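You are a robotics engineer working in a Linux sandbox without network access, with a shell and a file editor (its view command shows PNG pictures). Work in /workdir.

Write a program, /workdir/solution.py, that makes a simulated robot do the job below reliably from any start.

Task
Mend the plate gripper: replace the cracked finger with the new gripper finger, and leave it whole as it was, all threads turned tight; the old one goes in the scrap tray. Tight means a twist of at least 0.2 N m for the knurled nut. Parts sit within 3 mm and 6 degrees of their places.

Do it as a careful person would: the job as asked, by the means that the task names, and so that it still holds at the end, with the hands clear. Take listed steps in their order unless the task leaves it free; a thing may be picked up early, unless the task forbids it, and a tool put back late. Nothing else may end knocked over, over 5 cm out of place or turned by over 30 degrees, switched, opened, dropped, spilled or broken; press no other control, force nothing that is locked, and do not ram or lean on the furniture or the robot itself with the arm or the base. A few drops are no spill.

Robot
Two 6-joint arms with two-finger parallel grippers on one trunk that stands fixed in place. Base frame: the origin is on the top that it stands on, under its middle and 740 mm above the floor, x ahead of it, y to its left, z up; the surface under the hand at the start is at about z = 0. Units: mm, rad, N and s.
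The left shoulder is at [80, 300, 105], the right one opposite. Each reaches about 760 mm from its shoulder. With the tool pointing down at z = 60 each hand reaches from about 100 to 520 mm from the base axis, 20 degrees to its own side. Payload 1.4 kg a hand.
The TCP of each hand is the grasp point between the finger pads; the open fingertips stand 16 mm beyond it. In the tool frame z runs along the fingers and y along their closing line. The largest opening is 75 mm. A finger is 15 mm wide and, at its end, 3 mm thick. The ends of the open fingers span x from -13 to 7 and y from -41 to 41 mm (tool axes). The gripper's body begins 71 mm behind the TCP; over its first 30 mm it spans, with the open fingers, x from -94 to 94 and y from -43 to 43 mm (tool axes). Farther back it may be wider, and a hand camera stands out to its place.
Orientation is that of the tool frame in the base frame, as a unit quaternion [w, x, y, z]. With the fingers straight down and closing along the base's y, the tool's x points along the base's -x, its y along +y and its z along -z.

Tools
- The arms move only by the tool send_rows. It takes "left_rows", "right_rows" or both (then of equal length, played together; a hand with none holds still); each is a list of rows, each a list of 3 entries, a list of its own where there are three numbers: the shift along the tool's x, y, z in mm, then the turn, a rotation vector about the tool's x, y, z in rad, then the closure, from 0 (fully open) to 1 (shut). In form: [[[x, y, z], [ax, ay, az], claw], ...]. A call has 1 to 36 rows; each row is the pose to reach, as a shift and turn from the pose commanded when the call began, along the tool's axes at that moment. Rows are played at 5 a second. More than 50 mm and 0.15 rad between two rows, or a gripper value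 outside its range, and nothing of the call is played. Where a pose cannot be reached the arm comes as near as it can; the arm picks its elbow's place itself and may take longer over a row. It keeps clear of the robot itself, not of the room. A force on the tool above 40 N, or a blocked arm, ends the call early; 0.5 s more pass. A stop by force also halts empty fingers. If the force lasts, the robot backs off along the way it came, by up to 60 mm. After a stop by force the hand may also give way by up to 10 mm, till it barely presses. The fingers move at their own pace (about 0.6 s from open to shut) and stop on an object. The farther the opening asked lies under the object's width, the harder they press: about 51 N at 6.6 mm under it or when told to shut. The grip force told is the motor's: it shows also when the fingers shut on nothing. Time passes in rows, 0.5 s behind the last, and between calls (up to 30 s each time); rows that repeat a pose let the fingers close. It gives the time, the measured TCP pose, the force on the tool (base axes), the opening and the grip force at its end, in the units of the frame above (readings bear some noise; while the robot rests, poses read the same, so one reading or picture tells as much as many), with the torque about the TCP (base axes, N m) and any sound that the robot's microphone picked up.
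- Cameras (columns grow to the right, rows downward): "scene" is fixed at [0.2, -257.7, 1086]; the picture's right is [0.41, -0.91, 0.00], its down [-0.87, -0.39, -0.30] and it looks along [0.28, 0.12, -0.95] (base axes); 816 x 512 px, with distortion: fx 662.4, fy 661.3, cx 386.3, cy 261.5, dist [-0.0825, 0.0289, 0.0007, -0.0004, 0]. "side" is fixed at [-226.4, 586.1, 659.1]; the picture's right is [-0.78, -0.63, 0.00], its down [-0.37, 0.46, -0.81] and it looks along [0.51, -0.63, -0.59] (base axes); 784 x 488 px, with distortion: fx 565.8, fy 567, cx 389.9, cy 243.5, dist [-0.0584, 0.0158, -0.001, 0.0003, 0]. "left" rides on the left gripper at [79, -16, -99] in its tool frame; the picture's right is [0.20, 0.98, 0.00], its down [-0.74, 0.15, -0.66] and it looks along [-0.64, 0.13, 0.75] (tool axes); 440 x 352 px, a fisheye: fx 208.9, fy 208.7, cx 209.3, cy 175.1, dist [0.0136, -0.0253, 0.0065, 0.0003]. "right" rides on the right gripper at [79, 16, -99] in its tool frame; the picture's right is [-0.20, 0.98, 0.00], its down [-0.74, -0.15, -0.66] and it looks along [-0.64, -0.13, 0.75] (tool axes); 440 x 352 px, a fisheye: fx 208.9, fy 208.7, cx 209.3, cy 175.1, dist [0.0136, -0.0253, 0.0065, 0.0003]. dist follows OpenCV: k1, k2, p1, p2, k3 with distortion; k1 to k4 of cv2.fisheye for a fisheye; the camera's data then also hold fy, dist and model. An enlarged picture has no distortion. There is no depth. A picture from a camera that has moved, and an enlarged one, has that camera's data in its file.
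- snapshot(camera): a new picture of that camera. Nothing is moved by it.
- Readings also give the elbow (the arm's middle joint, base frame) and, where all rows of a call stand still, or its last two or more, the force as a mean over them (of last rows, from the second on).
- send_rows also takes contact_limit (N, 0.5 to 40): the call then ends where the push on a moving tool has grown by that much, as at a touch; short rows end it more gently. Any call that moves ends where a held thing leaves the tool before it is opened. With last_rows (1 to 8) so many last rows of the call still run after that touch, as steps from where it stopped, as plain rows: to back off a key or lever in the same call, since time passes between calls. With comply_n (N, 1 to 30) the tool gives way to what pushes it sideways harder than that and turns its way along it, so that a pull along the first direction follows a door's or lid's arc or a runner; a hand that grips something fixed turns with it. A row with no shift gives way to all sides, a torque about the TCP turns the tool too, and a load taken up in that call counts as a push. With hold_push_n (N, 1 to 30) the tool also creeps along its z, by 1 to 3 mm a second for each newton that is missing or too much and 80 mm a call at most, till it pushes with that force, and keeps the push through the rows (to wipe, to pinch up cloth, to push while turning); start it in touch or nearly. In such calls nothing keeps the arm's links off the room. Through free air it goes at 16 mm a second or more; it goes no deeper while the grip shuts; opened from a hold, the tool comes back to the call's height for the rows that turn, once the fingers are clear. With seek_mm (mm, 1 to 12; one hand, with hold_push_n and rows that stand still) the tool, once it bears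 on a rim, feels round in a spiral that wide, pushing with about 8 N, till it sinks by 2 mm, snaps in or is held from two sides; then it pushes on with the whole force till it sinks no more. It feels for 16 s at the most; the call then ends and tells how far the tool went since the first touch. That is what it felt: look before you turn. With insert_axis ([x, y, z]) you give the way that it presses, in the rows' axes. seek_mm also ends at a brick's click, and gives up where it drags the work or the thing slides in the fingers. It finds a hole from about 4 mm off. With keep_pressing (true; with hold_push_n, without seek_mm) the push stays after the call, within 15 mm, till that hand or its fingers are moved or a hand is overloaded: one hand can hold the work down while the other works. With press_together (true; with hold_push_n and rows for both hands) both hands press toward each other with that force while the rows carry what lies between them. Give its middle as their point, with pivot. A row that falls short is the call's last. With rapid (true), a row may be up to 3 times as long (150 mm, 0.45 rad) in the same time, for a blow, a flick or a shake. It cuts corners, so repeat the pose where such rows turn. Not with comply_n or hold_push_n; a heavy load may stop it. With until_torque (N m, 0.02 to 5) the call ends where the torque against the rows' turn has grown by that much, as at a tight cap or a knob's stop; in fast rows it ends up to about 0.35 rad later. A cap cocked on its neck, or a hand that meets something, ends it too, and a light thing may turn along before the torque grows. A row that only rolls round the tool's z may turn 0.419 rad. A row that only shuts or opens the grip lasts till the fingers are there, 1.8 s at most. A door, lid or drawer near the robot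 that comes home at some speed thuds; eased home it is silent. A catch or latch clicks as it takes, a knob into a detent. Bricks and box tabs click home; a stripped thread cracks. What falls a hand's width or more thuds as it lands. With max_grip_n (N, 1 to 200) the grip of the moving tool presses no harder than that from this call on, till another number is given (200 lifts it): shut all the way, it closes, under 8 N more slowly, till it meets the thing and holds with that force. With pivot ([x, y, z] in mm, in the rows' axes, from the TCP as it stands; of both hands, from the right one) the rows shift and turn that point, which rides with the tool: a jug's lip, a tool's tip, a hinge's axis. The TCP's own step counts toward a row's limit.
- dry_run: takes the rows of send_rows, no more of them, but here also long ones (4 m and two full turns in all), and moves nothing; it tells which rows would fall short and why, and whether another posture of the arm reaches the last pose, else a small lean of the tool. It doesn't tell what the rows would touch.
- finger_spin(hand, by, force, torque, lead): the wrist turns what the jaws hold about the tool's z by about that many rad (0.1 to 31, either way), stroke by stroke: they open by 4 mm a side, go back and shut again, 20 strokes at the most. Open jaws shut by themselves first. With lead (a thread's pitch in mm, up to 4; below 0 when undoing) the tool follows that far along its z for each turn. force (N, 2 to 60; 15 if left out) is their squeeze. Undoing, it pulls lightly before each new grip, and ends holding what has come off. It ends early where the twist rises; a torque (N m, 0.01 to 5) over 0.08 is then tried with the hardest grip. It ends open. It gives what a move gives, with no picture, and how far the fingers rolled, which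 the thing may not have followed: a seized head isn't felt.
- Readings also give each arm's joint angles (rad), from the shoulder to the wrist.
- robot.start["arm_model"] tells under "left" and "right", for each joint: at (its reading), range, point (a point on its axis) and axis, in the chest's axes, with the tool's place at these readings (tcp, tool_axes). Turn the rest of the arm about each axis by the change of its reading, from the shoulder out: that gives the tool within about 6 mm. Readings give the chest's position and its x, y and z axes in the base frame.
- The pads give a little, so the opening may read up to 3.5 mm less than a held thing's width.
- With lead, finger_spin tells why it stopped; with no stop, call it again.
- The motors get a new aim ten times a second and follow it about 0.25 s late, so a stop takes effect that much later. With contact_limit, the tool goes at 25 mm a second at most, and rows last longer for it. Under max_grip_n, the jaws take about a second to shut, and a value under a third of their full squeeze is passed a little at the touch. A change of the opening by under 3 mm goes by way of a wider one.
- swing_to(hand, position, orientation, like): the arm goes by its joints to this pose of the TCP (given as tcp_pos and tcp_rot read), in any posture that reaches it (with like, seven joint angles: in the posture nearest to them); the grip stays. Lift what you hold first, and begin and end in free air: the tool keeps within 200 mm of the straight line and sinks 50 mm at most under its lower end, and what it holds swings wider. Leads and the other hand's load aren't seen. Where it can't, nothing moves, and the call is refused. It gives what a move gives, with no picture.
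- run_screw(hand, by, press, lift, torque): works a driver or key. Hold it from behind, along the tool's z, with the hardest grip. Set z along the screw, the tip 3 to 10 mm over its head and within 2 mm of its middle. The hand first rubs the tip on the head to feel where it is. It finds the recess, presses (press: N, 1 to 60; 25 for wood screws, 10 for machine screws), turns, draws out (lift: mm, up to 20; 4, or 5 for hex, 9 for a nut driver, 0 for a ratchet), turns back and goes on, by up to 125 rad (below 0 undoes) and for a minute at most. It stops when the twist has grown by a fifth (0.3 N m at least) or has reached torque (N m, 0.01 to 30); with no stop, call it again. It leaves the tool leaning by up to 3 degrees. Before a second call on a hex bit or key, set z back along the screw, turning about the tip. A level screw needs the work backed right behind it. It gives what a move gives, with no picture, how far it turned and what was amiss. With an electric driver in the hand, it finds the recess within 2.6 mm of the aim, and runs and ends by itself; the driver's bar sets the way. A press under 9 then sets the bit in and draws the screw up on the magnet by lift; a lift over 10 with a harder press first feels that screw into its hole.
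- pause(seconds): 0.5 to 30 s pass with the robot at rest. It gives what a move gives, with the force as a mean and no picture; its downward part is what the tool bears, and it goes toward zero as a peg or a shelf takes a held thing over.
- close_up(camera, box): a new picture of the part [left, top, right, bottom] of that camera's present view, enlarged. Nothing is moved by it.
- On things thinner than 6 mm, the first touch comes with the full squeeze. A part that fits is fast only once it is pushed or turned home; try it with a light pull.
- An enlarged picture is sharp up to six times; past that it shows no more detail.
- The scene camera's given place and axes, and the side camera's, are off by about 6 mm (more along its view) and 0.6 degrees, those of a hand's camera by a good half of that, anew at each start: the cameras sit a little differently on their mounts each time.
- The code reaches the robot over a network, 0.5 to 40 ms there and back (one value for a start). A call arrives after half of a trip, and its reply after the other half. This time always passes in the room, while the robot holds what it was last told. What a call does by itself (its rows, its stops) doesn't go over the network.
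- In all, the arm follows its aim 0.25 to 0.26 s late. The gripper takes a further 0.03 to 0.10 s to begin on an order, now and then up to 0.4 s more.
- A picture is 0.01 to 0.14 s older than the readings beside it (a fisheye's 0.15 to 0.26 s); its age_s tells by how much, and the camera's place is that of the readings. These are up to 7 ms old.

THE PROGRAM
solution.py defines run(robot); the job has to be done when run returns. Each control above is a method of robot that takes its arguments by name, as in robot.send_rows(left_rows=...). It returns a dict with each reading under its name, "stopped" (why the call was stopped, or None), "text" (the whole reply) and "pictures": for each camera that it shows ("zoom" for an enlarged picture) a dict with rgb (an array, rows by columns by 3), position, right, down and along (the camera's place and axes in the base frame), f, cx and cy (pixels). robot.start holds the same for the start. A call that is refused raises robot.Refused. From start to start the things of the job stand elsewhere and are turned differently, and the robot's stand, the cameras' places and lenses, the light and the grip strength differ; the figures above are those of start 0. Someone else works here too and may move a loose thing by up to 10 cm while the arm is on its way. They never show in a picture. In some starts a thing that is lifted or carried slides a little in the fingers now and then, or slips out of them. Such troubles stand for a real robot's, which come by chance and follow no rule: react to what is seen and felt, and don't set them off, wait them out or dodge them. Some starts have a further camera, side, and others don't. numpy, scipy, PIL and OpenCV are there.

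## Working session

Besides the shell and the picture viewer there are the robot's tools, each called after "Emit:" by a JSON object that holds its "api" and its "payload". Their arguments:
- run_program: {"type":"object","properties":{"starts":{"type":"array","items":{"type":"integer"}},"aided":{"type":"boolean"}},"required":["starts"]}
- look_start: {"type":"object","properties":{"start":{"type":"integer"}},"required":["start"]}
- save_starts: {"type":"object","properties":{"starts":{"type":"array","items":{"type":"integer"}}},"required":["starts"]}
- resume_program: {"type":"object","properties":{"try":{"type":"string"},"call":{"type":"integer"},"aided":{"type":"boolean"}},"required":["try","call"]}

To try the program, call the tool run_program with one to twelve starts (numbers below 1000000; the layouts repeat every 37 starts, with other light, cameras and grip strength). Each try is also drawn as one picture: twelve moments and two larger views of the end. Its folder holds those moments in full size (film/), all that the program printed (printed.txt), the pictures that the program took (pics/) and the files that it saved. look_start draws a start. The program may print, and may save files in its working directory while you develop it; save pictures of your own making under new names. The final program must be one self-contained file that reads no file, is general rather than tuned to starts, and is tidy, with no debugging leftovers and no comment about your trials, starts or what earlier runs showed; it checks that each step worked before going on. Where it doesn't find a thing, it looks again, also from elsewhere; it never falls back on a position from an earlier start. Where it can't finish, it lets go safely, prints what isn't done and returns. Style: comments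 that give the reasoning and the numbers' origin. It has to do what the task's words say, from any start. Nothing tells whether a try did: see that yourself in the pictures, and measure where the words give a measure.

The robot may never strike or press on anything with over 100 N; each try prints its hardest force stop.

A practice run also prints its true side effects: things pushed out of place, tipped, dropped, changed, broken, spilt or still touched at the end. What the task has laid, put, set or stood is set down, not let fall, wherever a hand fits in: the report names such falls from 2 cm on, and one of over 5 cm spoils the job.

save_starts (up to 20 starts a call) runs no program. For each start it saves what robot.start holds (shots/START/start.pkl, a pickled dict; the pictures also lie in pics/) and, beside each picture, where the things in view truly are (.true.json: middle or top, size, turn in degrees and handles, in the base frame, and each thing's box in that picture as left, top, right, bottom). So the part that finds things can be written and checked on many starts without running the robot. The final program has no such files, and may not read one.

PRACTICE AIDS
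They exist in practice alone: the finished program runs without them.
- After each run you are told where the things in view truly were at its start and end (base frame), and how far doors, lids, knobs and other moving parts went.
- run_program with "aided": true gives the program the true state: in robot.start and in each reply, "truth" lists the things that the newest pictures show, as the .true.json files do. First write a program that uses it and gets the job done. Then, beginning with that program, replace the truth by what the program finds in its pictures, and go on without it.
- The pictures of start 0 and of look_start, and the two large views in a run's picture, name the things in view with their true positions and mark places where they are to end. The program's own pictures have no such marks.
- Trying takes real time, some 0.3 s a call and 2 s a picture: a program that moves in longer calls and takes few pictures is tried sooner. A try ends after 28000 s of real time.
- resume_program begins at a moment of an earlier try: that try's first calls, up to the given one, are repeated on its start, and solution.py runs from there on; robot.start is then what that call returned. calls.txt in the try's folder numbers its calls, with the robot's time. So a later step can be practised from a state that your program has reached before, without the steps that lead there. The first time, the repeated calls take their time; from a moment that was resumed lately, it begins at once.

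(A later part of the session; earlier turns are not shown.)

Emit:
{"api": "run_program", "payload": {"starts": [0], "aided": true}}

```text
start 0: the program ran to its end; ended at 151 s after 36 calls; force stops 0; side effects: pg clamp1 is still touched; pg body is still touched; picture: runs/010_start0/film.png
truly, at the start (base frame, mm): gripper finger middle [257.0, 58.0, 42.0], turned 90.0 degrees; finger clamp middle [307.0, 58.0, 52.0], turned -90.0 degrees; gripper finger middle [261.0, -190.0, 23.0], turned -122.0 degrees; finger clamp middle [307.0, -58.0, 52.0], turned -90.0 degrees; knurled nut middle [318.0, 58.0, 65.0], turned -90.0 degrees; knurled nut middle [318.0, -58.0, 65.0], turned -90.0 degrees; cracked finger middle [257.0, -58.0, 42.0], turned -90.0 degrees; scrap top [319.0, 237.0, 4.0], turned -120.0 degrees; scrap tray middle [319.0, 237.0, 15.0], turned -120.0 degrees; leaflet middle [559.0, -326.0, 133.0], turned -80.0 degrees; spares rest middle [262.0, -191.0, 9.0], turned -122.0 degrees
truly, at the end (base frame, mm): gripper finger middle [257.0, 58.0, 42.0], turned 90.0 degrees; finger clamp middle [307.0, 58.0, 52.0], turned -90.0 degrees; gripper finger middle [261.0, -190.0, 23.0], turned -122.0 degrees; finger clamp middle [307.0, -58.0, 52.0], turned -92.0 degrees; knurled nut middle [318.0, 58.0, 65.0], turned -90.0 degrees; knurled nut middle [318.0, -58.0, 65.0], turned -83.0 degrees; cracked finger middle [257.0, -58.0, 42.0], turned -90.0 degrees; scrap top [319.0, 237.0, 4.0], turned -120.0 degrees; scrap tray middle [319.0, 237.0, 15.0], turned -120.0 degrees; spares rest middle [262.0, -191.0, 9.0], turned -122.0 degrees; leaflet middle [559.0, -326.0, 133.0], turned -80.0 degrees
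 ['fingers rolled: -0.105', 'strokes: 2', 'stopped: it turns too hard, or the strokes slip, at about 1.09 N m']
spun U [-14.56   1.78  64.03] [ 1.68  0.37 67.44] w 75.1 F [-0.9  0.4 -0.9] M [-0.01  0.02  0.1 ] lag [-140.   -1.  -70.   42.   36. 1055.]
[{'name': 'knurled nut', 'centre': [318.0, 58.0, 65.0], 'size': [27.0, 27.0, 17.0], 'yaw': -90.0, 'tilt': 0, 'foot_top_z': [57.0, 74.0]}, {'name': 'knurled nut', 'centre': [318.0, -58.0, 65.0], 'size': [27.0, 27.0, 17.0], 'yaw': -83.0, 'tilt': 0, 'foot_top_z': [57.0, 74.0]}]
   fit006 n=3722 share 0.66 cnt 693 d [-0.9 -3.2  0.2] [ 0.1  0.1 -0.3]
spun U [-13.81   4.82  63.62] [ 1.56  0.27 67.71] w 75.1 F [-0.9  0.4 -0.9] M [-0.01  0.02  0.1 ] lag [-140.   -1.  -70.   42.   36. 1055.]
[([318.0, 58.0, 65.0], -90.0), ([318.0, -58.0, 65.0], -83.0)]
   [27 finger_spin t=102.8] it turns too hard, or the strokes slip, at about 1.46 N m ['fingers rolled: -0.07', 'strokes: 2', 'stopped: it turns too hard, or the strokes slip, at about 1.46 N m']
spun U [-11.3    0.11  63.49] [  1.12  -0.95 107.56] w 75.1 F [-1.6 -2.1 -1. ] M [0.06 0.01 0.06] lag [-190.   92. -204.   95.   27. 1701.]
[{'name': 'knurled nut', 'centre': [318.0, 58.0, 65.0], 'size': [27.0, 27.0, 17.0], 'yaw': -90.0, 'tilt': 0, 'foot_top_z': [57.0, 74.0]}, {'name': 'knurled nut', 'centre': [318.0, -58.0, 65.0], 'size': [27.0, 27.0, 17.0], 'yaw': -81.0, 'tilt': 0, 'foot_top_z': [57.0, 74.0]}]
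   fit007 n=3722 share 0.64 cnt 770 d [-0.7  1.2  0.4] [ 0.3 -0.2  0.1]
spun U [-10.45  -0.84  63.01] [  1.14  -0.66 107.41] w 75.1 F [-1.6 -2.1 -1. ] M [0.06 0.01 0.06] lag [-190.   92. -204.   95.   27. 1701.]
[([318.0, 58.0, 65.0], -90.0), ([318.0, -58.0, 65.0], -81.0)]
   [32 finger_spin t=149.1] the grip shut on nothing ['fingers rolled: 0.0', 'strokes: 1', 'stopped: the grip shut on nothing']
spun U [-7.1   0.49 49.37] [ -1.77  -3.27 168.73] w 30.8 F [0.6 1.9 2.6] M [ 0.19 -0.04  0.21] lag [-192.  264. -498.  251.   15. 2770.]
[{'name': 'knurled nut', 'centre': [318.0, 58.0, 65.0], 'size': [27.0, 27.0, 17.0], 'yaw': -90.0, 'tilt': 0, 'foot_top_z': [57.0, 74.0]}, {'name': 'knurled nut', 'centre': [318.0, -58.0, 65.0], 'size': [27.0, 27.0, 17.0], 'yaw': -83.0, 'tilt': 0, 'foot_top_z': [57.0, 74.0]}]
   fit008 n=3722 share 0.62 cnt 431 d [ 1.7  0.9 -0.3] [ 0.2  0.  -0.7]
spun U [-8.89 -0.17 49.61] [ -1.75  -2.96 169.29] w 30.8 F [0.6 1.9 2.6] M [ 0.19 -0.04  0.21] lag [-192.  264. -498.  251.   15. 2770.]
[([318.0, 58.0, 65.0], -90.0), ([318.0, -58.0, 65.0], -83.0)]
```

```bash
cd /workdir && ls && wc -l src/* w/*.py && cat runs/010_start0/printed.txt | head -100
```

```text
pics
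runs
shots
solution.py
src
start0
w
   78 src/a_geom.py
  217 src/b_vision.py
  105 src/c_models.py
  178 src/d_arm.py
  110 src/e_eyes.py
   30 w/ba.py
   45 w/cam.py
   26 w/devbase.py
   39 w/devhook.py
   33 w/kin.py
   32 w/model.py
   13 w/mont.py
   13 w/plot.py
   14 w/sum.py
   15 w/t1.py
   11 w/t2.py
   21 w/t3.py
   31 w/t4.py
   21 w/t5.py
   33 w/t6.py
   30 w/t7.py
   17 w/t8.py
  150 w/trk.py
   15 w/x1.py
   10 w/x2.py
   22 w/x3.py
 1309 total
   fit001 n=1216 share 0.98 cnt 131 d [ 2.8 -2.3 -2.4] [ 0.5  0.  -0.2]
   fit002 n=3722 share 0.81 cnt 694 d [ -5.4 -12.7   1.1] [-2.3  2.3 -4.5]
first U [-21.54   7.58 124.58] [ 2.72 -1.9   4.69] w 74.9 F [-6.6 -6.9 -3.7] M [ 0.02 -0.09  0.06] lag [  7.  20. -20.  13.  -3.  18.]
   fit003 n=3722 share 0.87 cnt 662 d [ 3.6 -0.7  0.6] [-0.2 -0.4 -0.3]
hover U [-2.21  0.57 99.06] [0.18 0.19 0.18] w 45.0 F [ 3.1  2.7 -0.1] M [0.06 0.11 0.01] lag [ -6. -23.   8.  -6.  14.  -1.]
   fit004 n=3722 share 0.76 cnt 685 d [-0.2  1.6 -0.3] [ 0.7 -0.1  0.3]
down U [ 0.01 -0.3  76.23] [-0.32  0.13 -0.13] w 45.0 F [-3.2 -2.8 -2.2] M [-0.05  0.07  0.05] lag [  0.  -2. -21. -11.   6.  16.]
down U [ 0.01 -0.3  76.23] [-0.32  0.13 -0.13] w 45.0 F [-3.2 -2.8 -2.2] M [-0.05  0.07  0.05] lag [  0.  -2. -21. -11.   6.  16.]
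grip U [-0.02  0.49 76.14] [-0.25  0.06 -0.23] w 25.7 F [-3.5 -3.7  0.1] M [ 0.15 -0.04  0.07] lag [ -1.  -2. -21. -10.   6.  13.]
   fit005 n=3722 share 0.80 cnt 638 d [ 0.1  0.1 -0.3] [-0.2  0.   0. ]
grip U [-0.11  0.22 76.49] [-0.14  0.08 -0.28] w 25.7 F [-3.5 -3.7  0.1] M [ 0.15 -0.04  0.07] lag [ -1.  -2. -21. -10.   6.  13.]
   [22 finger_spin t=65.8] it turns too hard, or the strokes slip, at about 1.09 N m ['fingers rolled: -0.105', 'strokes: 2', 'stopped: it turns too hard, or the strokes slip, at about 1.09 N m']
spun U [-14.56   1.78  64.03] [ 1.68  0.37 67.44] w 75.1 F [-0.9  0.4 -0.9] M [-0.01  0.02  0.1 ] lag [-140.   -1.  -70.   42.   36. 1055.]
[{'name': 'knurled nut', 'centre': [318.0, 58.0, 65.0], 'size': [27.0, 27.0, 17.0], 'yaw': -90.0, 'tilt': 0, 'foot_top_z': [57.0, 74.0]}, {'name': 'knurled nut', 'centre': [318.0, -58.0, 65.0], 'size': [27.0, 27.0, 17.0], 'yaw': -83.0, 'tilt': 0, 'foot_top_z': [57.0, 74.0]}]
   fit006 n=3722 share 0.66 cnt 693 d [-0.9 -3.2  0.2] [ 0.1  0.1 -0.3]
spun U [-13.81   4.82  63.62] [ 1.56  0.27 67.71] w 75.1 F [-0.9  0.4 -0.9] M [-0.01  0.02  0.1 ] lag [-140.   -1.  -70.   42.   36. 1055.]
[([318.0, 58.0, 65.0], -90.0), ([318.0, -58.0, 65.0], -83.0)]
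   [27 finger_spin t=102.8] it turns too hard, or the strokes slip, at about 1.46 N m ['fingers rolled: -0.07', 'strokes: 2', 'stopped: it turns too hard, or the strokes slip, at about 1.46 N m']
spun U [-11.3    0.11  63.49] [  1.12  -0.95 107.56] w 75.1 F [-1.6 -2.1 -1. ] M [0.06 0.01 0.06] lag [-190.   92. -204.   95.   27. 1701.]
[{'name': 'knurled nut', 'centre': [318.0, 58.0, 65.0], 'size': [27.0, 27.0, 17.0], 'yaw': -90.0, 'tilt': 0, 'foot_top_z': [57.0, 74.0]}, {'name': 'knurled nut', 'centre': [318.0, -58.0, 65.0], 'size': [27.0, 27.0, 17.0], 'yaw': -81.0, 'tilt': 0, 'foot_top_z': [57.0, 74.0]}]
   fit007 n=3722 share 0.64 cnt 770 d [-0.7  1.2  0.4] [ 0.3 -0.2  0.1]
spun U [-10.45  -0.84  63.01] [  1.14  -0.66 107.41] w 75.1 F [-1.6 -2.1 -1. ] M [0.06 0.01 0.06] lag [-190.   92. -204.   95.   27. 1701.]
[([318.0, 58.0, 65.0], -90.0), ([318.0, -58.0, 65.0], -81.0)]
   [32 finger_spin t=149.1] the grip shut on nothing ['fingers rolled: 0.0', 'strokes: 1', 'stopped: the grip shut on nothing']
spun U [-7.1   0.49 49.37] [ -1.77  -3.27 168.73] w 30.8 F [0.6 1.9 2.6] M [ 0.19 -0.04  0.21] lag [-192.  264. -498.  251.   15. 2770.]
[{'name': 'knurled nut', 'centre': [318.0, 58.0, 65.0], 'size': [27.0, 27.0, 17.0], 'yaw': -90.0, 'tilt': 0, 'foot_top_z': [57.0, 74.0]}, {'name': 'knurled nut', 'centre': [318.0, -58.0, 65.0], 'size': [27.0, 27.0, 17.0], 'yaw': -83.0, 'tilt': 0, 'foot_top_z': [57.0, 74.0]}]
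   fit008 n=3722 share 0.62 cnt 431 d [ 1.7  0.9 -0.3] [ 0.2  0.  -0.7]
spun U [-8.89 -0.17 49.61] [ -1.75  -2.96 169.29] w 30.8 F [0.6 1.9 2.6] M [ 0.19 -0.04  0.21] lag [-192.  264. -498.  251.   15. 2770.]
[([318.0, 58.0, 65.0], -90.0), ([318.0, -58.0, 65.0], -83.0)]
```

```bash
cd /workdir && cat src/a_geom.py src/b_vision.py src/c_models.py
```

```text
import cv2
import numpy as np
from scipy.optimize import least_squares
from scipy.spatial import ConvexHull
from scipy.spatial.transform import Rotation

inv = np.linalg.inv
norm = np.linalg.norm


class Trouble(Exception):
    """A step that could not be done; the text says which."""


# ---------------------------------------------------------------- geometry
# A pose is a 4 x 4 matrix; lengths are in mm and angles in rad.

def turn(vector):
    return Rotation.from_rotvec(vector).as_matrix()


def pose(position=(0, 0, 0), rotation=np.eye(3)):
    T = np.eye(4)
    T[:3, :3], T[:3, 3] = rotation, position
    return T


def flat(x, y, z, yaw=0.0):
    """The pose of a thing that lies level."""
    return pose((x, y, z), turn([0, 0, yaw]))


def nudge(step):
    """The pose of a shift and a rotation vector, given as six numbers."""
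    return pose(step[:3], turn(step[3:]))


def twist(T):
    """The inverse of nudge."""
    return np.r_[T[:3, 3], Rotation.from_matrix(T[:3, :3]).as_rotvec()]


def gap(A, B):
    """Shift and turn from pose A to pose B, in base axes."""
    return twist(pose(B[:3, 3] - A[:3, 3], B[:3, :3] @ A[:3, :3].T))


def moved(T, step):
    """The inverse of gap."""
    return pose(T[:3, 3] + step[:3], turn(step[3:]) @ T[:3, :3])


def raised(T, height):
    return pose((0, 0, height)) @ T


def apply(T, points):
    return np.asarray(points, float) @ T[:3, :3].T + T[:3, 3]


def unit(v):
    return v / (norm(v, axis=-1, keepdims=True) + 1e-12)


def heading(T):
    return np.arctan2(T[1, 0], T[0, 0])


def tilt(T):
    """The angle between a pose's z axis and the vertical."""
    return np.arccos(min(1.0, abs(T[2, 2])))


def downward(position, yaw=0.0, pitch=0.0):
    """A tool that points down, with its camera looking towards yaw. With pitch the
    fingertips lean that way too, about the line along which the jaws close."""
    return pose(position, turn([0, 0, yaw]) @ turn([0, np.pi - pitch, 0]))


# ---------------------------------------------------------------- edge fitting

class View:
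    """A picture with its lens and the pose that the robot gives for its camera."""

    def __init__(self, picture):
        self.rgb = picture["rgb"]
        self.f = picture["f"]
        self.K = np.array([[self.f, 0, picture["cx"]],
                           [0, picture.get("fy", self.f), picture["cy"]], [0, 0, 1]])
        self.model = picture.get("model")
        self.dist = np.array(picture.get("dist", np.zeros(5)), float)
        axes = np.array([picture["right"], picture["down"], picture["along"]]).T
        self.pose = pose(picture["position"], Rotation.from_matrix(axes).as_matrix())
        self.slopes = {}

    def pixels(self, P):
        """Where points given in camera axes appear."""
        if self.model == "fisheye":
            r = np.hypot(P[..., 0], P[..., 1]) + 1e-9
            angle = np.arctan2(r, P[..., 2])
            bent = angle * np.polyval(np.r_[self.dist[::-1], 1], angle ** 2)
            x, y = P[..., 0] * bent / r, P[..., 1] * bent / r
        else:
            depth = np.maximum(P[..., 2], 1e-3)
            x, y = P[..., 0] / depth, P[..., 1] / depth
            k1, k2, p1, p2, k3 = self.dist
            r2 = x * x + y * y
            gain = np.polyval([k3, k2, k1, 1], r2)
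            x, y = (x * gain + 2 * p1 * x * y + p2 * (r2 + 2 * x * x),
                    y * gain + 2 * p2 * x * y + p1 * (r2 + 2 * y * y))
        return np.stack([x, y], -1) * np.diag(self.K)[:2] + self.K[:2, 2]

    def rays(self, uv):
        undo = cv2.fisheye.undistortPoints if self.model == "fisheye" else cv2.undistortPoints
        xy = undo(np.asarray(uv, float).reshape(-1, 1, 2), self.K, self.dist).reshape(-1, 2)
        return unit(np.c_[xy, np.ones(len(xy))])

    def shows(self, uv, margin=3):
        h, w = self.rgb.shape[:2]
        off = np.abs(uv - [(w - 1) / 2, (h - 1) / 2])
        ok = (off < [w / 2 - margin, h / 2 - margin]).all(-1)
        if self.model == "fisheye":  # its picture is a disc as wide as the frame
            ok &= norm(off, axis=-1) < w / 2 - 4 - margin
        return ok

    def slope(self, blur):
        """Colour gradients relative to the local brightness, so that shade matters little.
        A step of s in log colour gives a peak of about s."""
        if blur not in self.slopes:
            rgb = self.rgb.astype(np.float32)
            level = cv2.GaussianBlur(rgb, (0, 0), 2.5 * blur) + DARK_LEVEL
            soft = cv2.GaussianBlur(rgb, (0, 0), blur)
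            self.slopes[blur] = [cv2.Sobel(soft, cv2.CV_32F, *way) * (2.5 * blur / 8) / level
                                 for way in ((1, 0), (0, 1))]
        return self.slopes[blur]


class Shape:
    """A rigid thing made of convex solids (corner points, colours), with points along its edges."""

    def __init__(self, solids, spacing=3.0):
        self.planes, self.balls, points, ways = [], [], [], []
        self.colours = np.array([colours for _, colours in solids], float)
        self.corners = np.vstack([corners for corners, _ in solids])
        for corners, _ in solids:
            hull = ConvexHull(corners)
            faces = hull.equations
            self.planes.append(faces[np.unique(faces.round(4) + 0.0, axis=0, return_index=True)[1]])
            self.balls.append(((corners.max(0) + corners.min(0)) / 2, norm(np.ptp(corners, axis=0)) / 2))
            for face, neighbours in enumerate(hull.neighbors):
                for k, other in enumerate(neighbours):
                    a, b = corners[np.delete(hull.simplices[face], k)]
                    if other > face and faces[face, :3] @ faces[other, :3] < 0.9999 and norm(b - a) > 0.3:
                        n = max(1, round(norm(b - a) / spacing))
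                        points += [a + (b - a) * (i + 0.5) / n for i in range(n)]
                        ways += [unit(b - a)] * n
        self.points, self.ways = np.array(points), np.array(ways)


def cast(things, rays, up):
    """Depth and colour that rays from the camera meet among (shape, pose in camera) pairs."""
    depth = np.full(len(rays), np.inf)
    colour = np.tile(np.array(TABLE, float), (len(rays), 1))
    for shape, T in things:
        origin, ways, top = inv(T)[:3, 3], rays @ T[:3, :3], up @ T[:3, :3]
        for planes, (centre, radius), colours in zip(shape.planes, shape.balls, shape.colours):
            along = ways @ (centre - origin)
            near = np.flatnonzero(((centre - origin) @ (centre - origin) - along ** 2 < radius ** 2)
                                  & (along - radius < depth))
            if not len(near):
                continue
            facing = ways[near] @ planes[:, :3].T
            facing[np.abs(facing) < 1e-9] = 1e-9
            reach = -(planes[:, :3] @ origin + planes[:, 3]) / facing
            entries = np.where(facing < 0, reach, -np.inf)
            entry, leave = entries.max(1), np.where(facing > 0, reach, np.inf).min(1)
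            hit = (0 < entry) & (entry < np.minimum(leave, depth[near]))
            depth[near[hit]] = entry[hit]
            sideways = planes[entries[hit].argmax(1), :3] @ top < 0.6
            colour[near[hit]] = colours[sideways.astype(int)]
    return depth, colour


class Outline:
    """The edge points of a shape that a view should show, with the colour step across each."""

    def __init__(self, view, shape, T, others, up):
        self.view = view
        P = apply(T, shape.points)
        seen = np.flatnonzero(view.shows(view.pixels(P)) & (P[:, 2] > 10))
        P, ways = P[seen], shape.ways[seen] @ T[:3, :3].T
        distance, rays = norm(P, axis=1), unit(P)
        across = np.cross(rays, ways)
        end_on = norm(across, axis=1) < 0.25
        across = unit(across)

        def sides(which, angle):
            offset = angle * across[which]
            depth, colour = cast([(shape, T)] + others,
                                 unit(np.vstack([rays[which] - offset, rays[which] + offset])), up)
            return depth.reshape(2, -1), np.log(colour + DARK_LEVEL).reshape(2, -1, 3)

        depth, colour = sides(slice(None), 0.05 / distance[:, None])
        step = colour[1] - colour[0]
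        keep = np.flatnonzero((np.abs(depth.min(0) - distance) < 1) & (norm(step, axis=1) > 0.25) & ~end_on)
        # A face under 1.5 px wide blurs into the next one and would shift the edge.
        keep = keep[np.abs(sides(keep, 1.5 / view.f)[1] - colour[:, keep]).sum((0, 2)) < 0.4]
        self.points = shape.points[seen[keep]]
        self.step, self.size = unit(step[keep]), norm(step[keep], axis=1)
        uv = view.pixels(P[keep])
        normals = unit(view.pixels(P[keep] + 0.1 * ways[keep]) - uv)[:, ::-1] * [-1, 1]
        side = ((view.pixels(P[keep] + 0.1 * across[keep]) - uv) * normals).sum(1)
        self.normals = normals * np.sign(side)[:, None]

    def strength(self, uv, blur, which=slice(None)):
        """How well the picture shows each point's step at its row of pixels uv."""
        uv, normals = uv.astype(np.float32), self.normals[which]
        gx, gy = [np.einsum("nmc,nc->nm", cv2.remap(g, uv[..., 0], uv[..., 1], cv2.INTER_LINEAR),
                            self.step[which]) for g in self.view.slope(blur)]
        nx, ny = normals[:, :1], normals[:, 1:]
        return gx * nx + gy * ny - 0.5 * np.abs(gy * nx - gx * ny)

    def match(self, T, reach, blur):
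        """Looks for each step within reach pixels across its edge; keeps places and weights."""
        uv = self.view.pixels(apply(T, self.points))
        offsets = np.arange(-reach - 1, reach + 1.01, 0.5)
        s = self.strength(uv[:, None] + offsets[None, :, None] * self.normals[:, None], blur)
        mid = s[:, 1:-1]
        peak = (mid >= s[:, :-2]) & (mid > s[:, 2:]) & (mid > 0.06)
        worth = peak * np.minimum(mid / self.size[:, None], 0.6) * np.exp(-0.5 * (offsets[1:-1] / reach) ** 2)
        best, row = worth.argmax(1) + 1, np.arange(len(s))
        a, b, c = s[row, best - 1], s[row, best], s[row, best + 1]
        offset = offsets[best] + 0.5 * np.clip(0.5 * (a - c) / np.minimum(a - 2 * b + c, -1e-6), -1, 1)
        self.found = uv + offset[:, None] * self.normals
        self.weight = (worth.max(1) > 0) * np.clip(b / 0.25, 0, 1)

    def misfit(self, T):
        return ((self.view.pixels(apply(T, self.points)) - self.found) * self.normals).sum(1)


def slide(outline, T, angle, rolls=(0,), scales=(1,)):
    """Slides an outline over the picture by up to that angle; gives the pose that fits best."""
    view = outline.view
    blur = 2.0 if angle * view.f < 45 else 3.0
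    which = np.linspace(0, len(outline.points) - 1, min(len(outline.points), 300)).astype(int)
    steps = np.arange(-angle * view.f, angle * view.f + 1, blur)
    shifts = np.stack(np.meshgrid(steps, steps), -1).reshape(-1, 2)
    centre = apply(T, outline.points).mean(0)
    best = -np.inf
    for roll in rolls:
        for scale in scales:
            trial = pose(centre * scale, turn(unit(centre) * roll)) @ pose(-centre) @ T
            uv = view.pixels(apply(trial, outline.points[which]))
            score = np.clip(outline.strength(uv[:, None] + shifts, blur, which), -0.15, 0.4).mean(0)
            if score.max() > best:
                best, chosen, shift = score.max(), trial, shifts[score.argmax()]
    a, b = view.rays([view.pixels(centre), view.pixels(centre) + shift])
    return pose(rotation=turn(np.cross(a, b))) @ chosen


class Fit:
    """The pose of a shape in a camera, fitted to the edges in one or more of its views.

    T is the first guess and prior the pose that is expected, within spread (three shifts and
    three turns, in the shape's axes). others are the things around it and up is the vertical,
    both in camera axes. share tells how much of the outline was found, info how firmly the
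    edges fix the pose.
    """

    def __init__(self, views, shape, T, prior, spread, others, up, reaches=(8, 8, 5, 3, 2)):
        self.share, self.count, self.info = 0.0, 0, np.zeros((6, 6))
        firmness = np.diag(np.asarray(spread, float) ** -2)
        for reach in reaches:
            self.outlines = [o for o in (Outline(v, shape, T, others, up) for v in views) if len(o.points) > 5]
            if not self.outlines:
                break
            for outline in self.outlines:
                outline.match(T, reach, max(0.8, reach / 4))
            scale = max(0.35, reach / 4)
            found = np.concatenate([o.weight for o in self.outlines])
            for _ in range(4):
                r = self.misfit(T)
                J = np.stack([(self.misfit(T @ nudge(1e-4 * e)) - r) / 1e-4 for e in np.eye(6)], 1)
                # Far matches count little, and neighbours on one edge share about two thirds of their error.
                weight = 0.3 * found / (1 + (r / scale) ** 2) ** 2 / scale ** 2
                self.info = J.T @ (J * weight[:, None])
                pull = J.T @ (weight * r) + firmness @ twist(inv(prior) @ T)
                T = T @ nudge(-np.linalg.solve(self.info + firmness, pull))
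            self.good = (found > 0) & (np.abs(self.misfit(T)) < 1)
            self.share, self.count = self.good.mean(), self.good.sum()
        self.T = T

    def misfit(self, T):
        return np.concatenate([o.misfit(T) for o in self.outlines])


# ---------------------------------------------------------------- the things
# Sizes were measured by fitting these solids to pictures taken from all round; they hold to
# about 0.2 mm. Colours (top, side) are rough: only the way in which they change at an edge counts.

TABLE = (120, 142, 165)
STEEL = ((205, 198, 182), (140, 134, 120))
PLATE = ((140, 135, 120), (105, 100, 90))
RED = ((205, 62, 52), (140, 35, 28))
BLACK = ((30, 29, 27), (26, 25, 23))
KNOB = ((62, 60, 56), (38, 36, 34))
CASTING = ((68, 65, 60), (48, 46, 42))
RAIL = ((170, 165, 155), (80, 76, 70))
WHITE = ((245, 240, 225), (150, 146, 135))
YELLOW = ((225, 165, 30), (200, 145, 25))
BLUE = ((60, 115, 195), (35, 80, 160))
BROWN = ((165, 100, 68), (115, 65, 42))
GRIPPER = ((42, 41, 40), (42, 41, 40))
DARK_LEVEL = 40  # added before ratios are taken, so that grain in dark parts doesn't count

SPAN = 116.0  # between the two studs
PIN = -22.0   # the locating pin, from its stud
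FINGER_SEAT, CLAMP_SEAT, NUT_SEAT = 36.6, 47.3, 57.0  # heights of the parts' undersides
FINGER_THICK, CLAMP_THICK, NUT_HEIGHT = 10.7, 9.7, 17.4


def prism(outline, z0, z1):
    return np.array([[x, y, z] for z in (z0, z1) for x, y in outline], float)


def box(x0, x1, y0, y1, z0, z1):
    return prism([(x0, y0), (x1, y0), (x1, y1), (x0, y1)], z0, z1)


def lathe(x, y, *rings, sides=16):
    """A round solid about (x, y), from (radius, height) pairs."""
    return np.array([[x + r * np.cos(a), y + r * np.sin(a), z] for r, z in rings
                     for a in np.arange(sides) * 2 * np.pi / sides])


def hole(x, radius, z, colour):
    """A hole is drawn as a dark spot."""
    return lathe(x, 0, (radius, z - 0.05), (radius, z + 0.02)), (colour, colour)


def rounded(x0, x1, y0, y1, z0, z1, r):
    """A box whose upright and upper edges are rounded."""
    centres = [(x1 - r, y1 - r), (x0 + r, y1 - r), (x0 + r, y0 + r), (x1 - r, y0 + r)]
    rings = [(r, z0)] + [(r * np.cos(e), z1 - r + r * np.sin(e)) for e in np.arange(4) * np.pi / 6]
    return np.array([[x + out * np.cos(a), y + out * np.sin(a), z] for out, z in rings
                     for k, (x, y) in enumerate(centres) for a in (2 * k + np.arange(3)) * np.pi / 4])


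# Each loose part has its origin in its underside, on the stud's axis, and x away from the finger's tip.

def finger_solids(pad):
    return [(prism([(11.4, -12.2), (11.4, 12.2), (-30, 12.2), (-40.2, 7.05), (-32.7, -11.95)], 0, FINGER_THICK), STEEL),
            (prism([(-32.7, -11.95), (-40.2, 7.05), (-135, 7.05), (-135, -1.95), (-120, -8.9)], 0, FINGER_THICK), STEEL),
            (box(-132, -98.1, 7.05, 10.9, 1.8, 9.4), pad),
            hole(0, 3.6, FINGER_THICK, (45, 38, 34)), hole(PIN, 3.6, FINGER_THICK, (45, 38, 34))]


def clamp_solids():
    return [(box(-32.7, 10.7, -12.6, 12.6, 0, CLAMP_THICK), RED),
            hole(0, 3.8, CLAMP_THICK, (70, 18, 15)), hole(PIN, 3.8, CLAMP_THICK, (70, 18, 15))]


def nut_solids():
    return [(lathe(0, 0, (12.4, 4.3), (12.4, NUT_HEIGHT), sides=24), KNOB),
            (lathe(0, 0, (8, 0), (8, 4.3)), KNOB), hole(0, 3.0, NUT_HEIGHT, (18, 17, 16))]


def lifted(solids, height):
    return [(corners + [0, 0, height], colours) for corners, colours in solids]


def unit_solids():
    """All that stays on the plate gripper. Its origin is on the table, under the stud of the
    side to be mended; x points to the motor and y to the other stud."""
    def across(x0, x1, y, z0, z1):
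        return box(x0, x1, y, SPAN - y, z0, z1)

    both = [(box(-33.7, 13.3, -13.65, 13.65, 27.5, FINGER_SEAT), BLACK),
            (lathe(-93.1, -21.95, (4, 6.8), (4, 7)), WHITE)]
    sound = (lifted(finger_solids(BLUE), FINGER_SEAT) + lifted(clamp_solids(), CLAMP_SEAT)
             + lifted(nut_solids(), NUT_SEAT))
    return both + [(corners * [1, -1, 1] + [0, SPAN, 0], colours) for corners, colours in both + sound] + [
        (across(-123, 153.6, -31.8, 0, 6.8), PLATE), (across(-116.2, -103.95, -27.1, 6.8, 35.2), WHITE),
        (across(-23.2, 30.6, -20.95, 6.8, 19.1), CASTING), (across(-20.2, -13.1, -18.3, 19.1, 26), RAIL),
        (across(-0.05, 6.95, -18.3, 19.1, 26), RAIL), (rounded(30.8, 112.8, 14, SPAN - 14, 8.8, 62, 5.1), YELLOW),
        (across(141.2, 150.3, 8.8, 6.8, 74.9), (PLATE[0], (80, 76, 68)))]


def jaw_solids(opening):
    """The robot's own two jaws, in tool axes."""
    kink = [[7.85, -0.3, -13.4], [7.85, 6.85, -13.4], [-16.9, 0, -1], [-16.9, 4.85, -1]]
    tip = [[7.55, 0, 13.8], [7.55, 2.2, 13.8], [-3.5, 0, 14.25], [-3.5, 1.6, 14.25]]
    root = [[7.45, 1.75, -55], [7.45, 24.45, -55], [14.85, 1.75, -67], [14.85, 19.6, -67]]
    back = [[-65.5, y, z] for y in (3.1, 17.6) for z in (-57, -67)]
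    return [((np.array(corners) + [0, opening / 2, 0]) * [1, side, 1], GRIPPER)
            for side in (1, -1) for corners in (tip + kink, kink + root + back)]


PALM = [(box(-75, 20, -50, 50, -100, -69), GRIPPER)]
```

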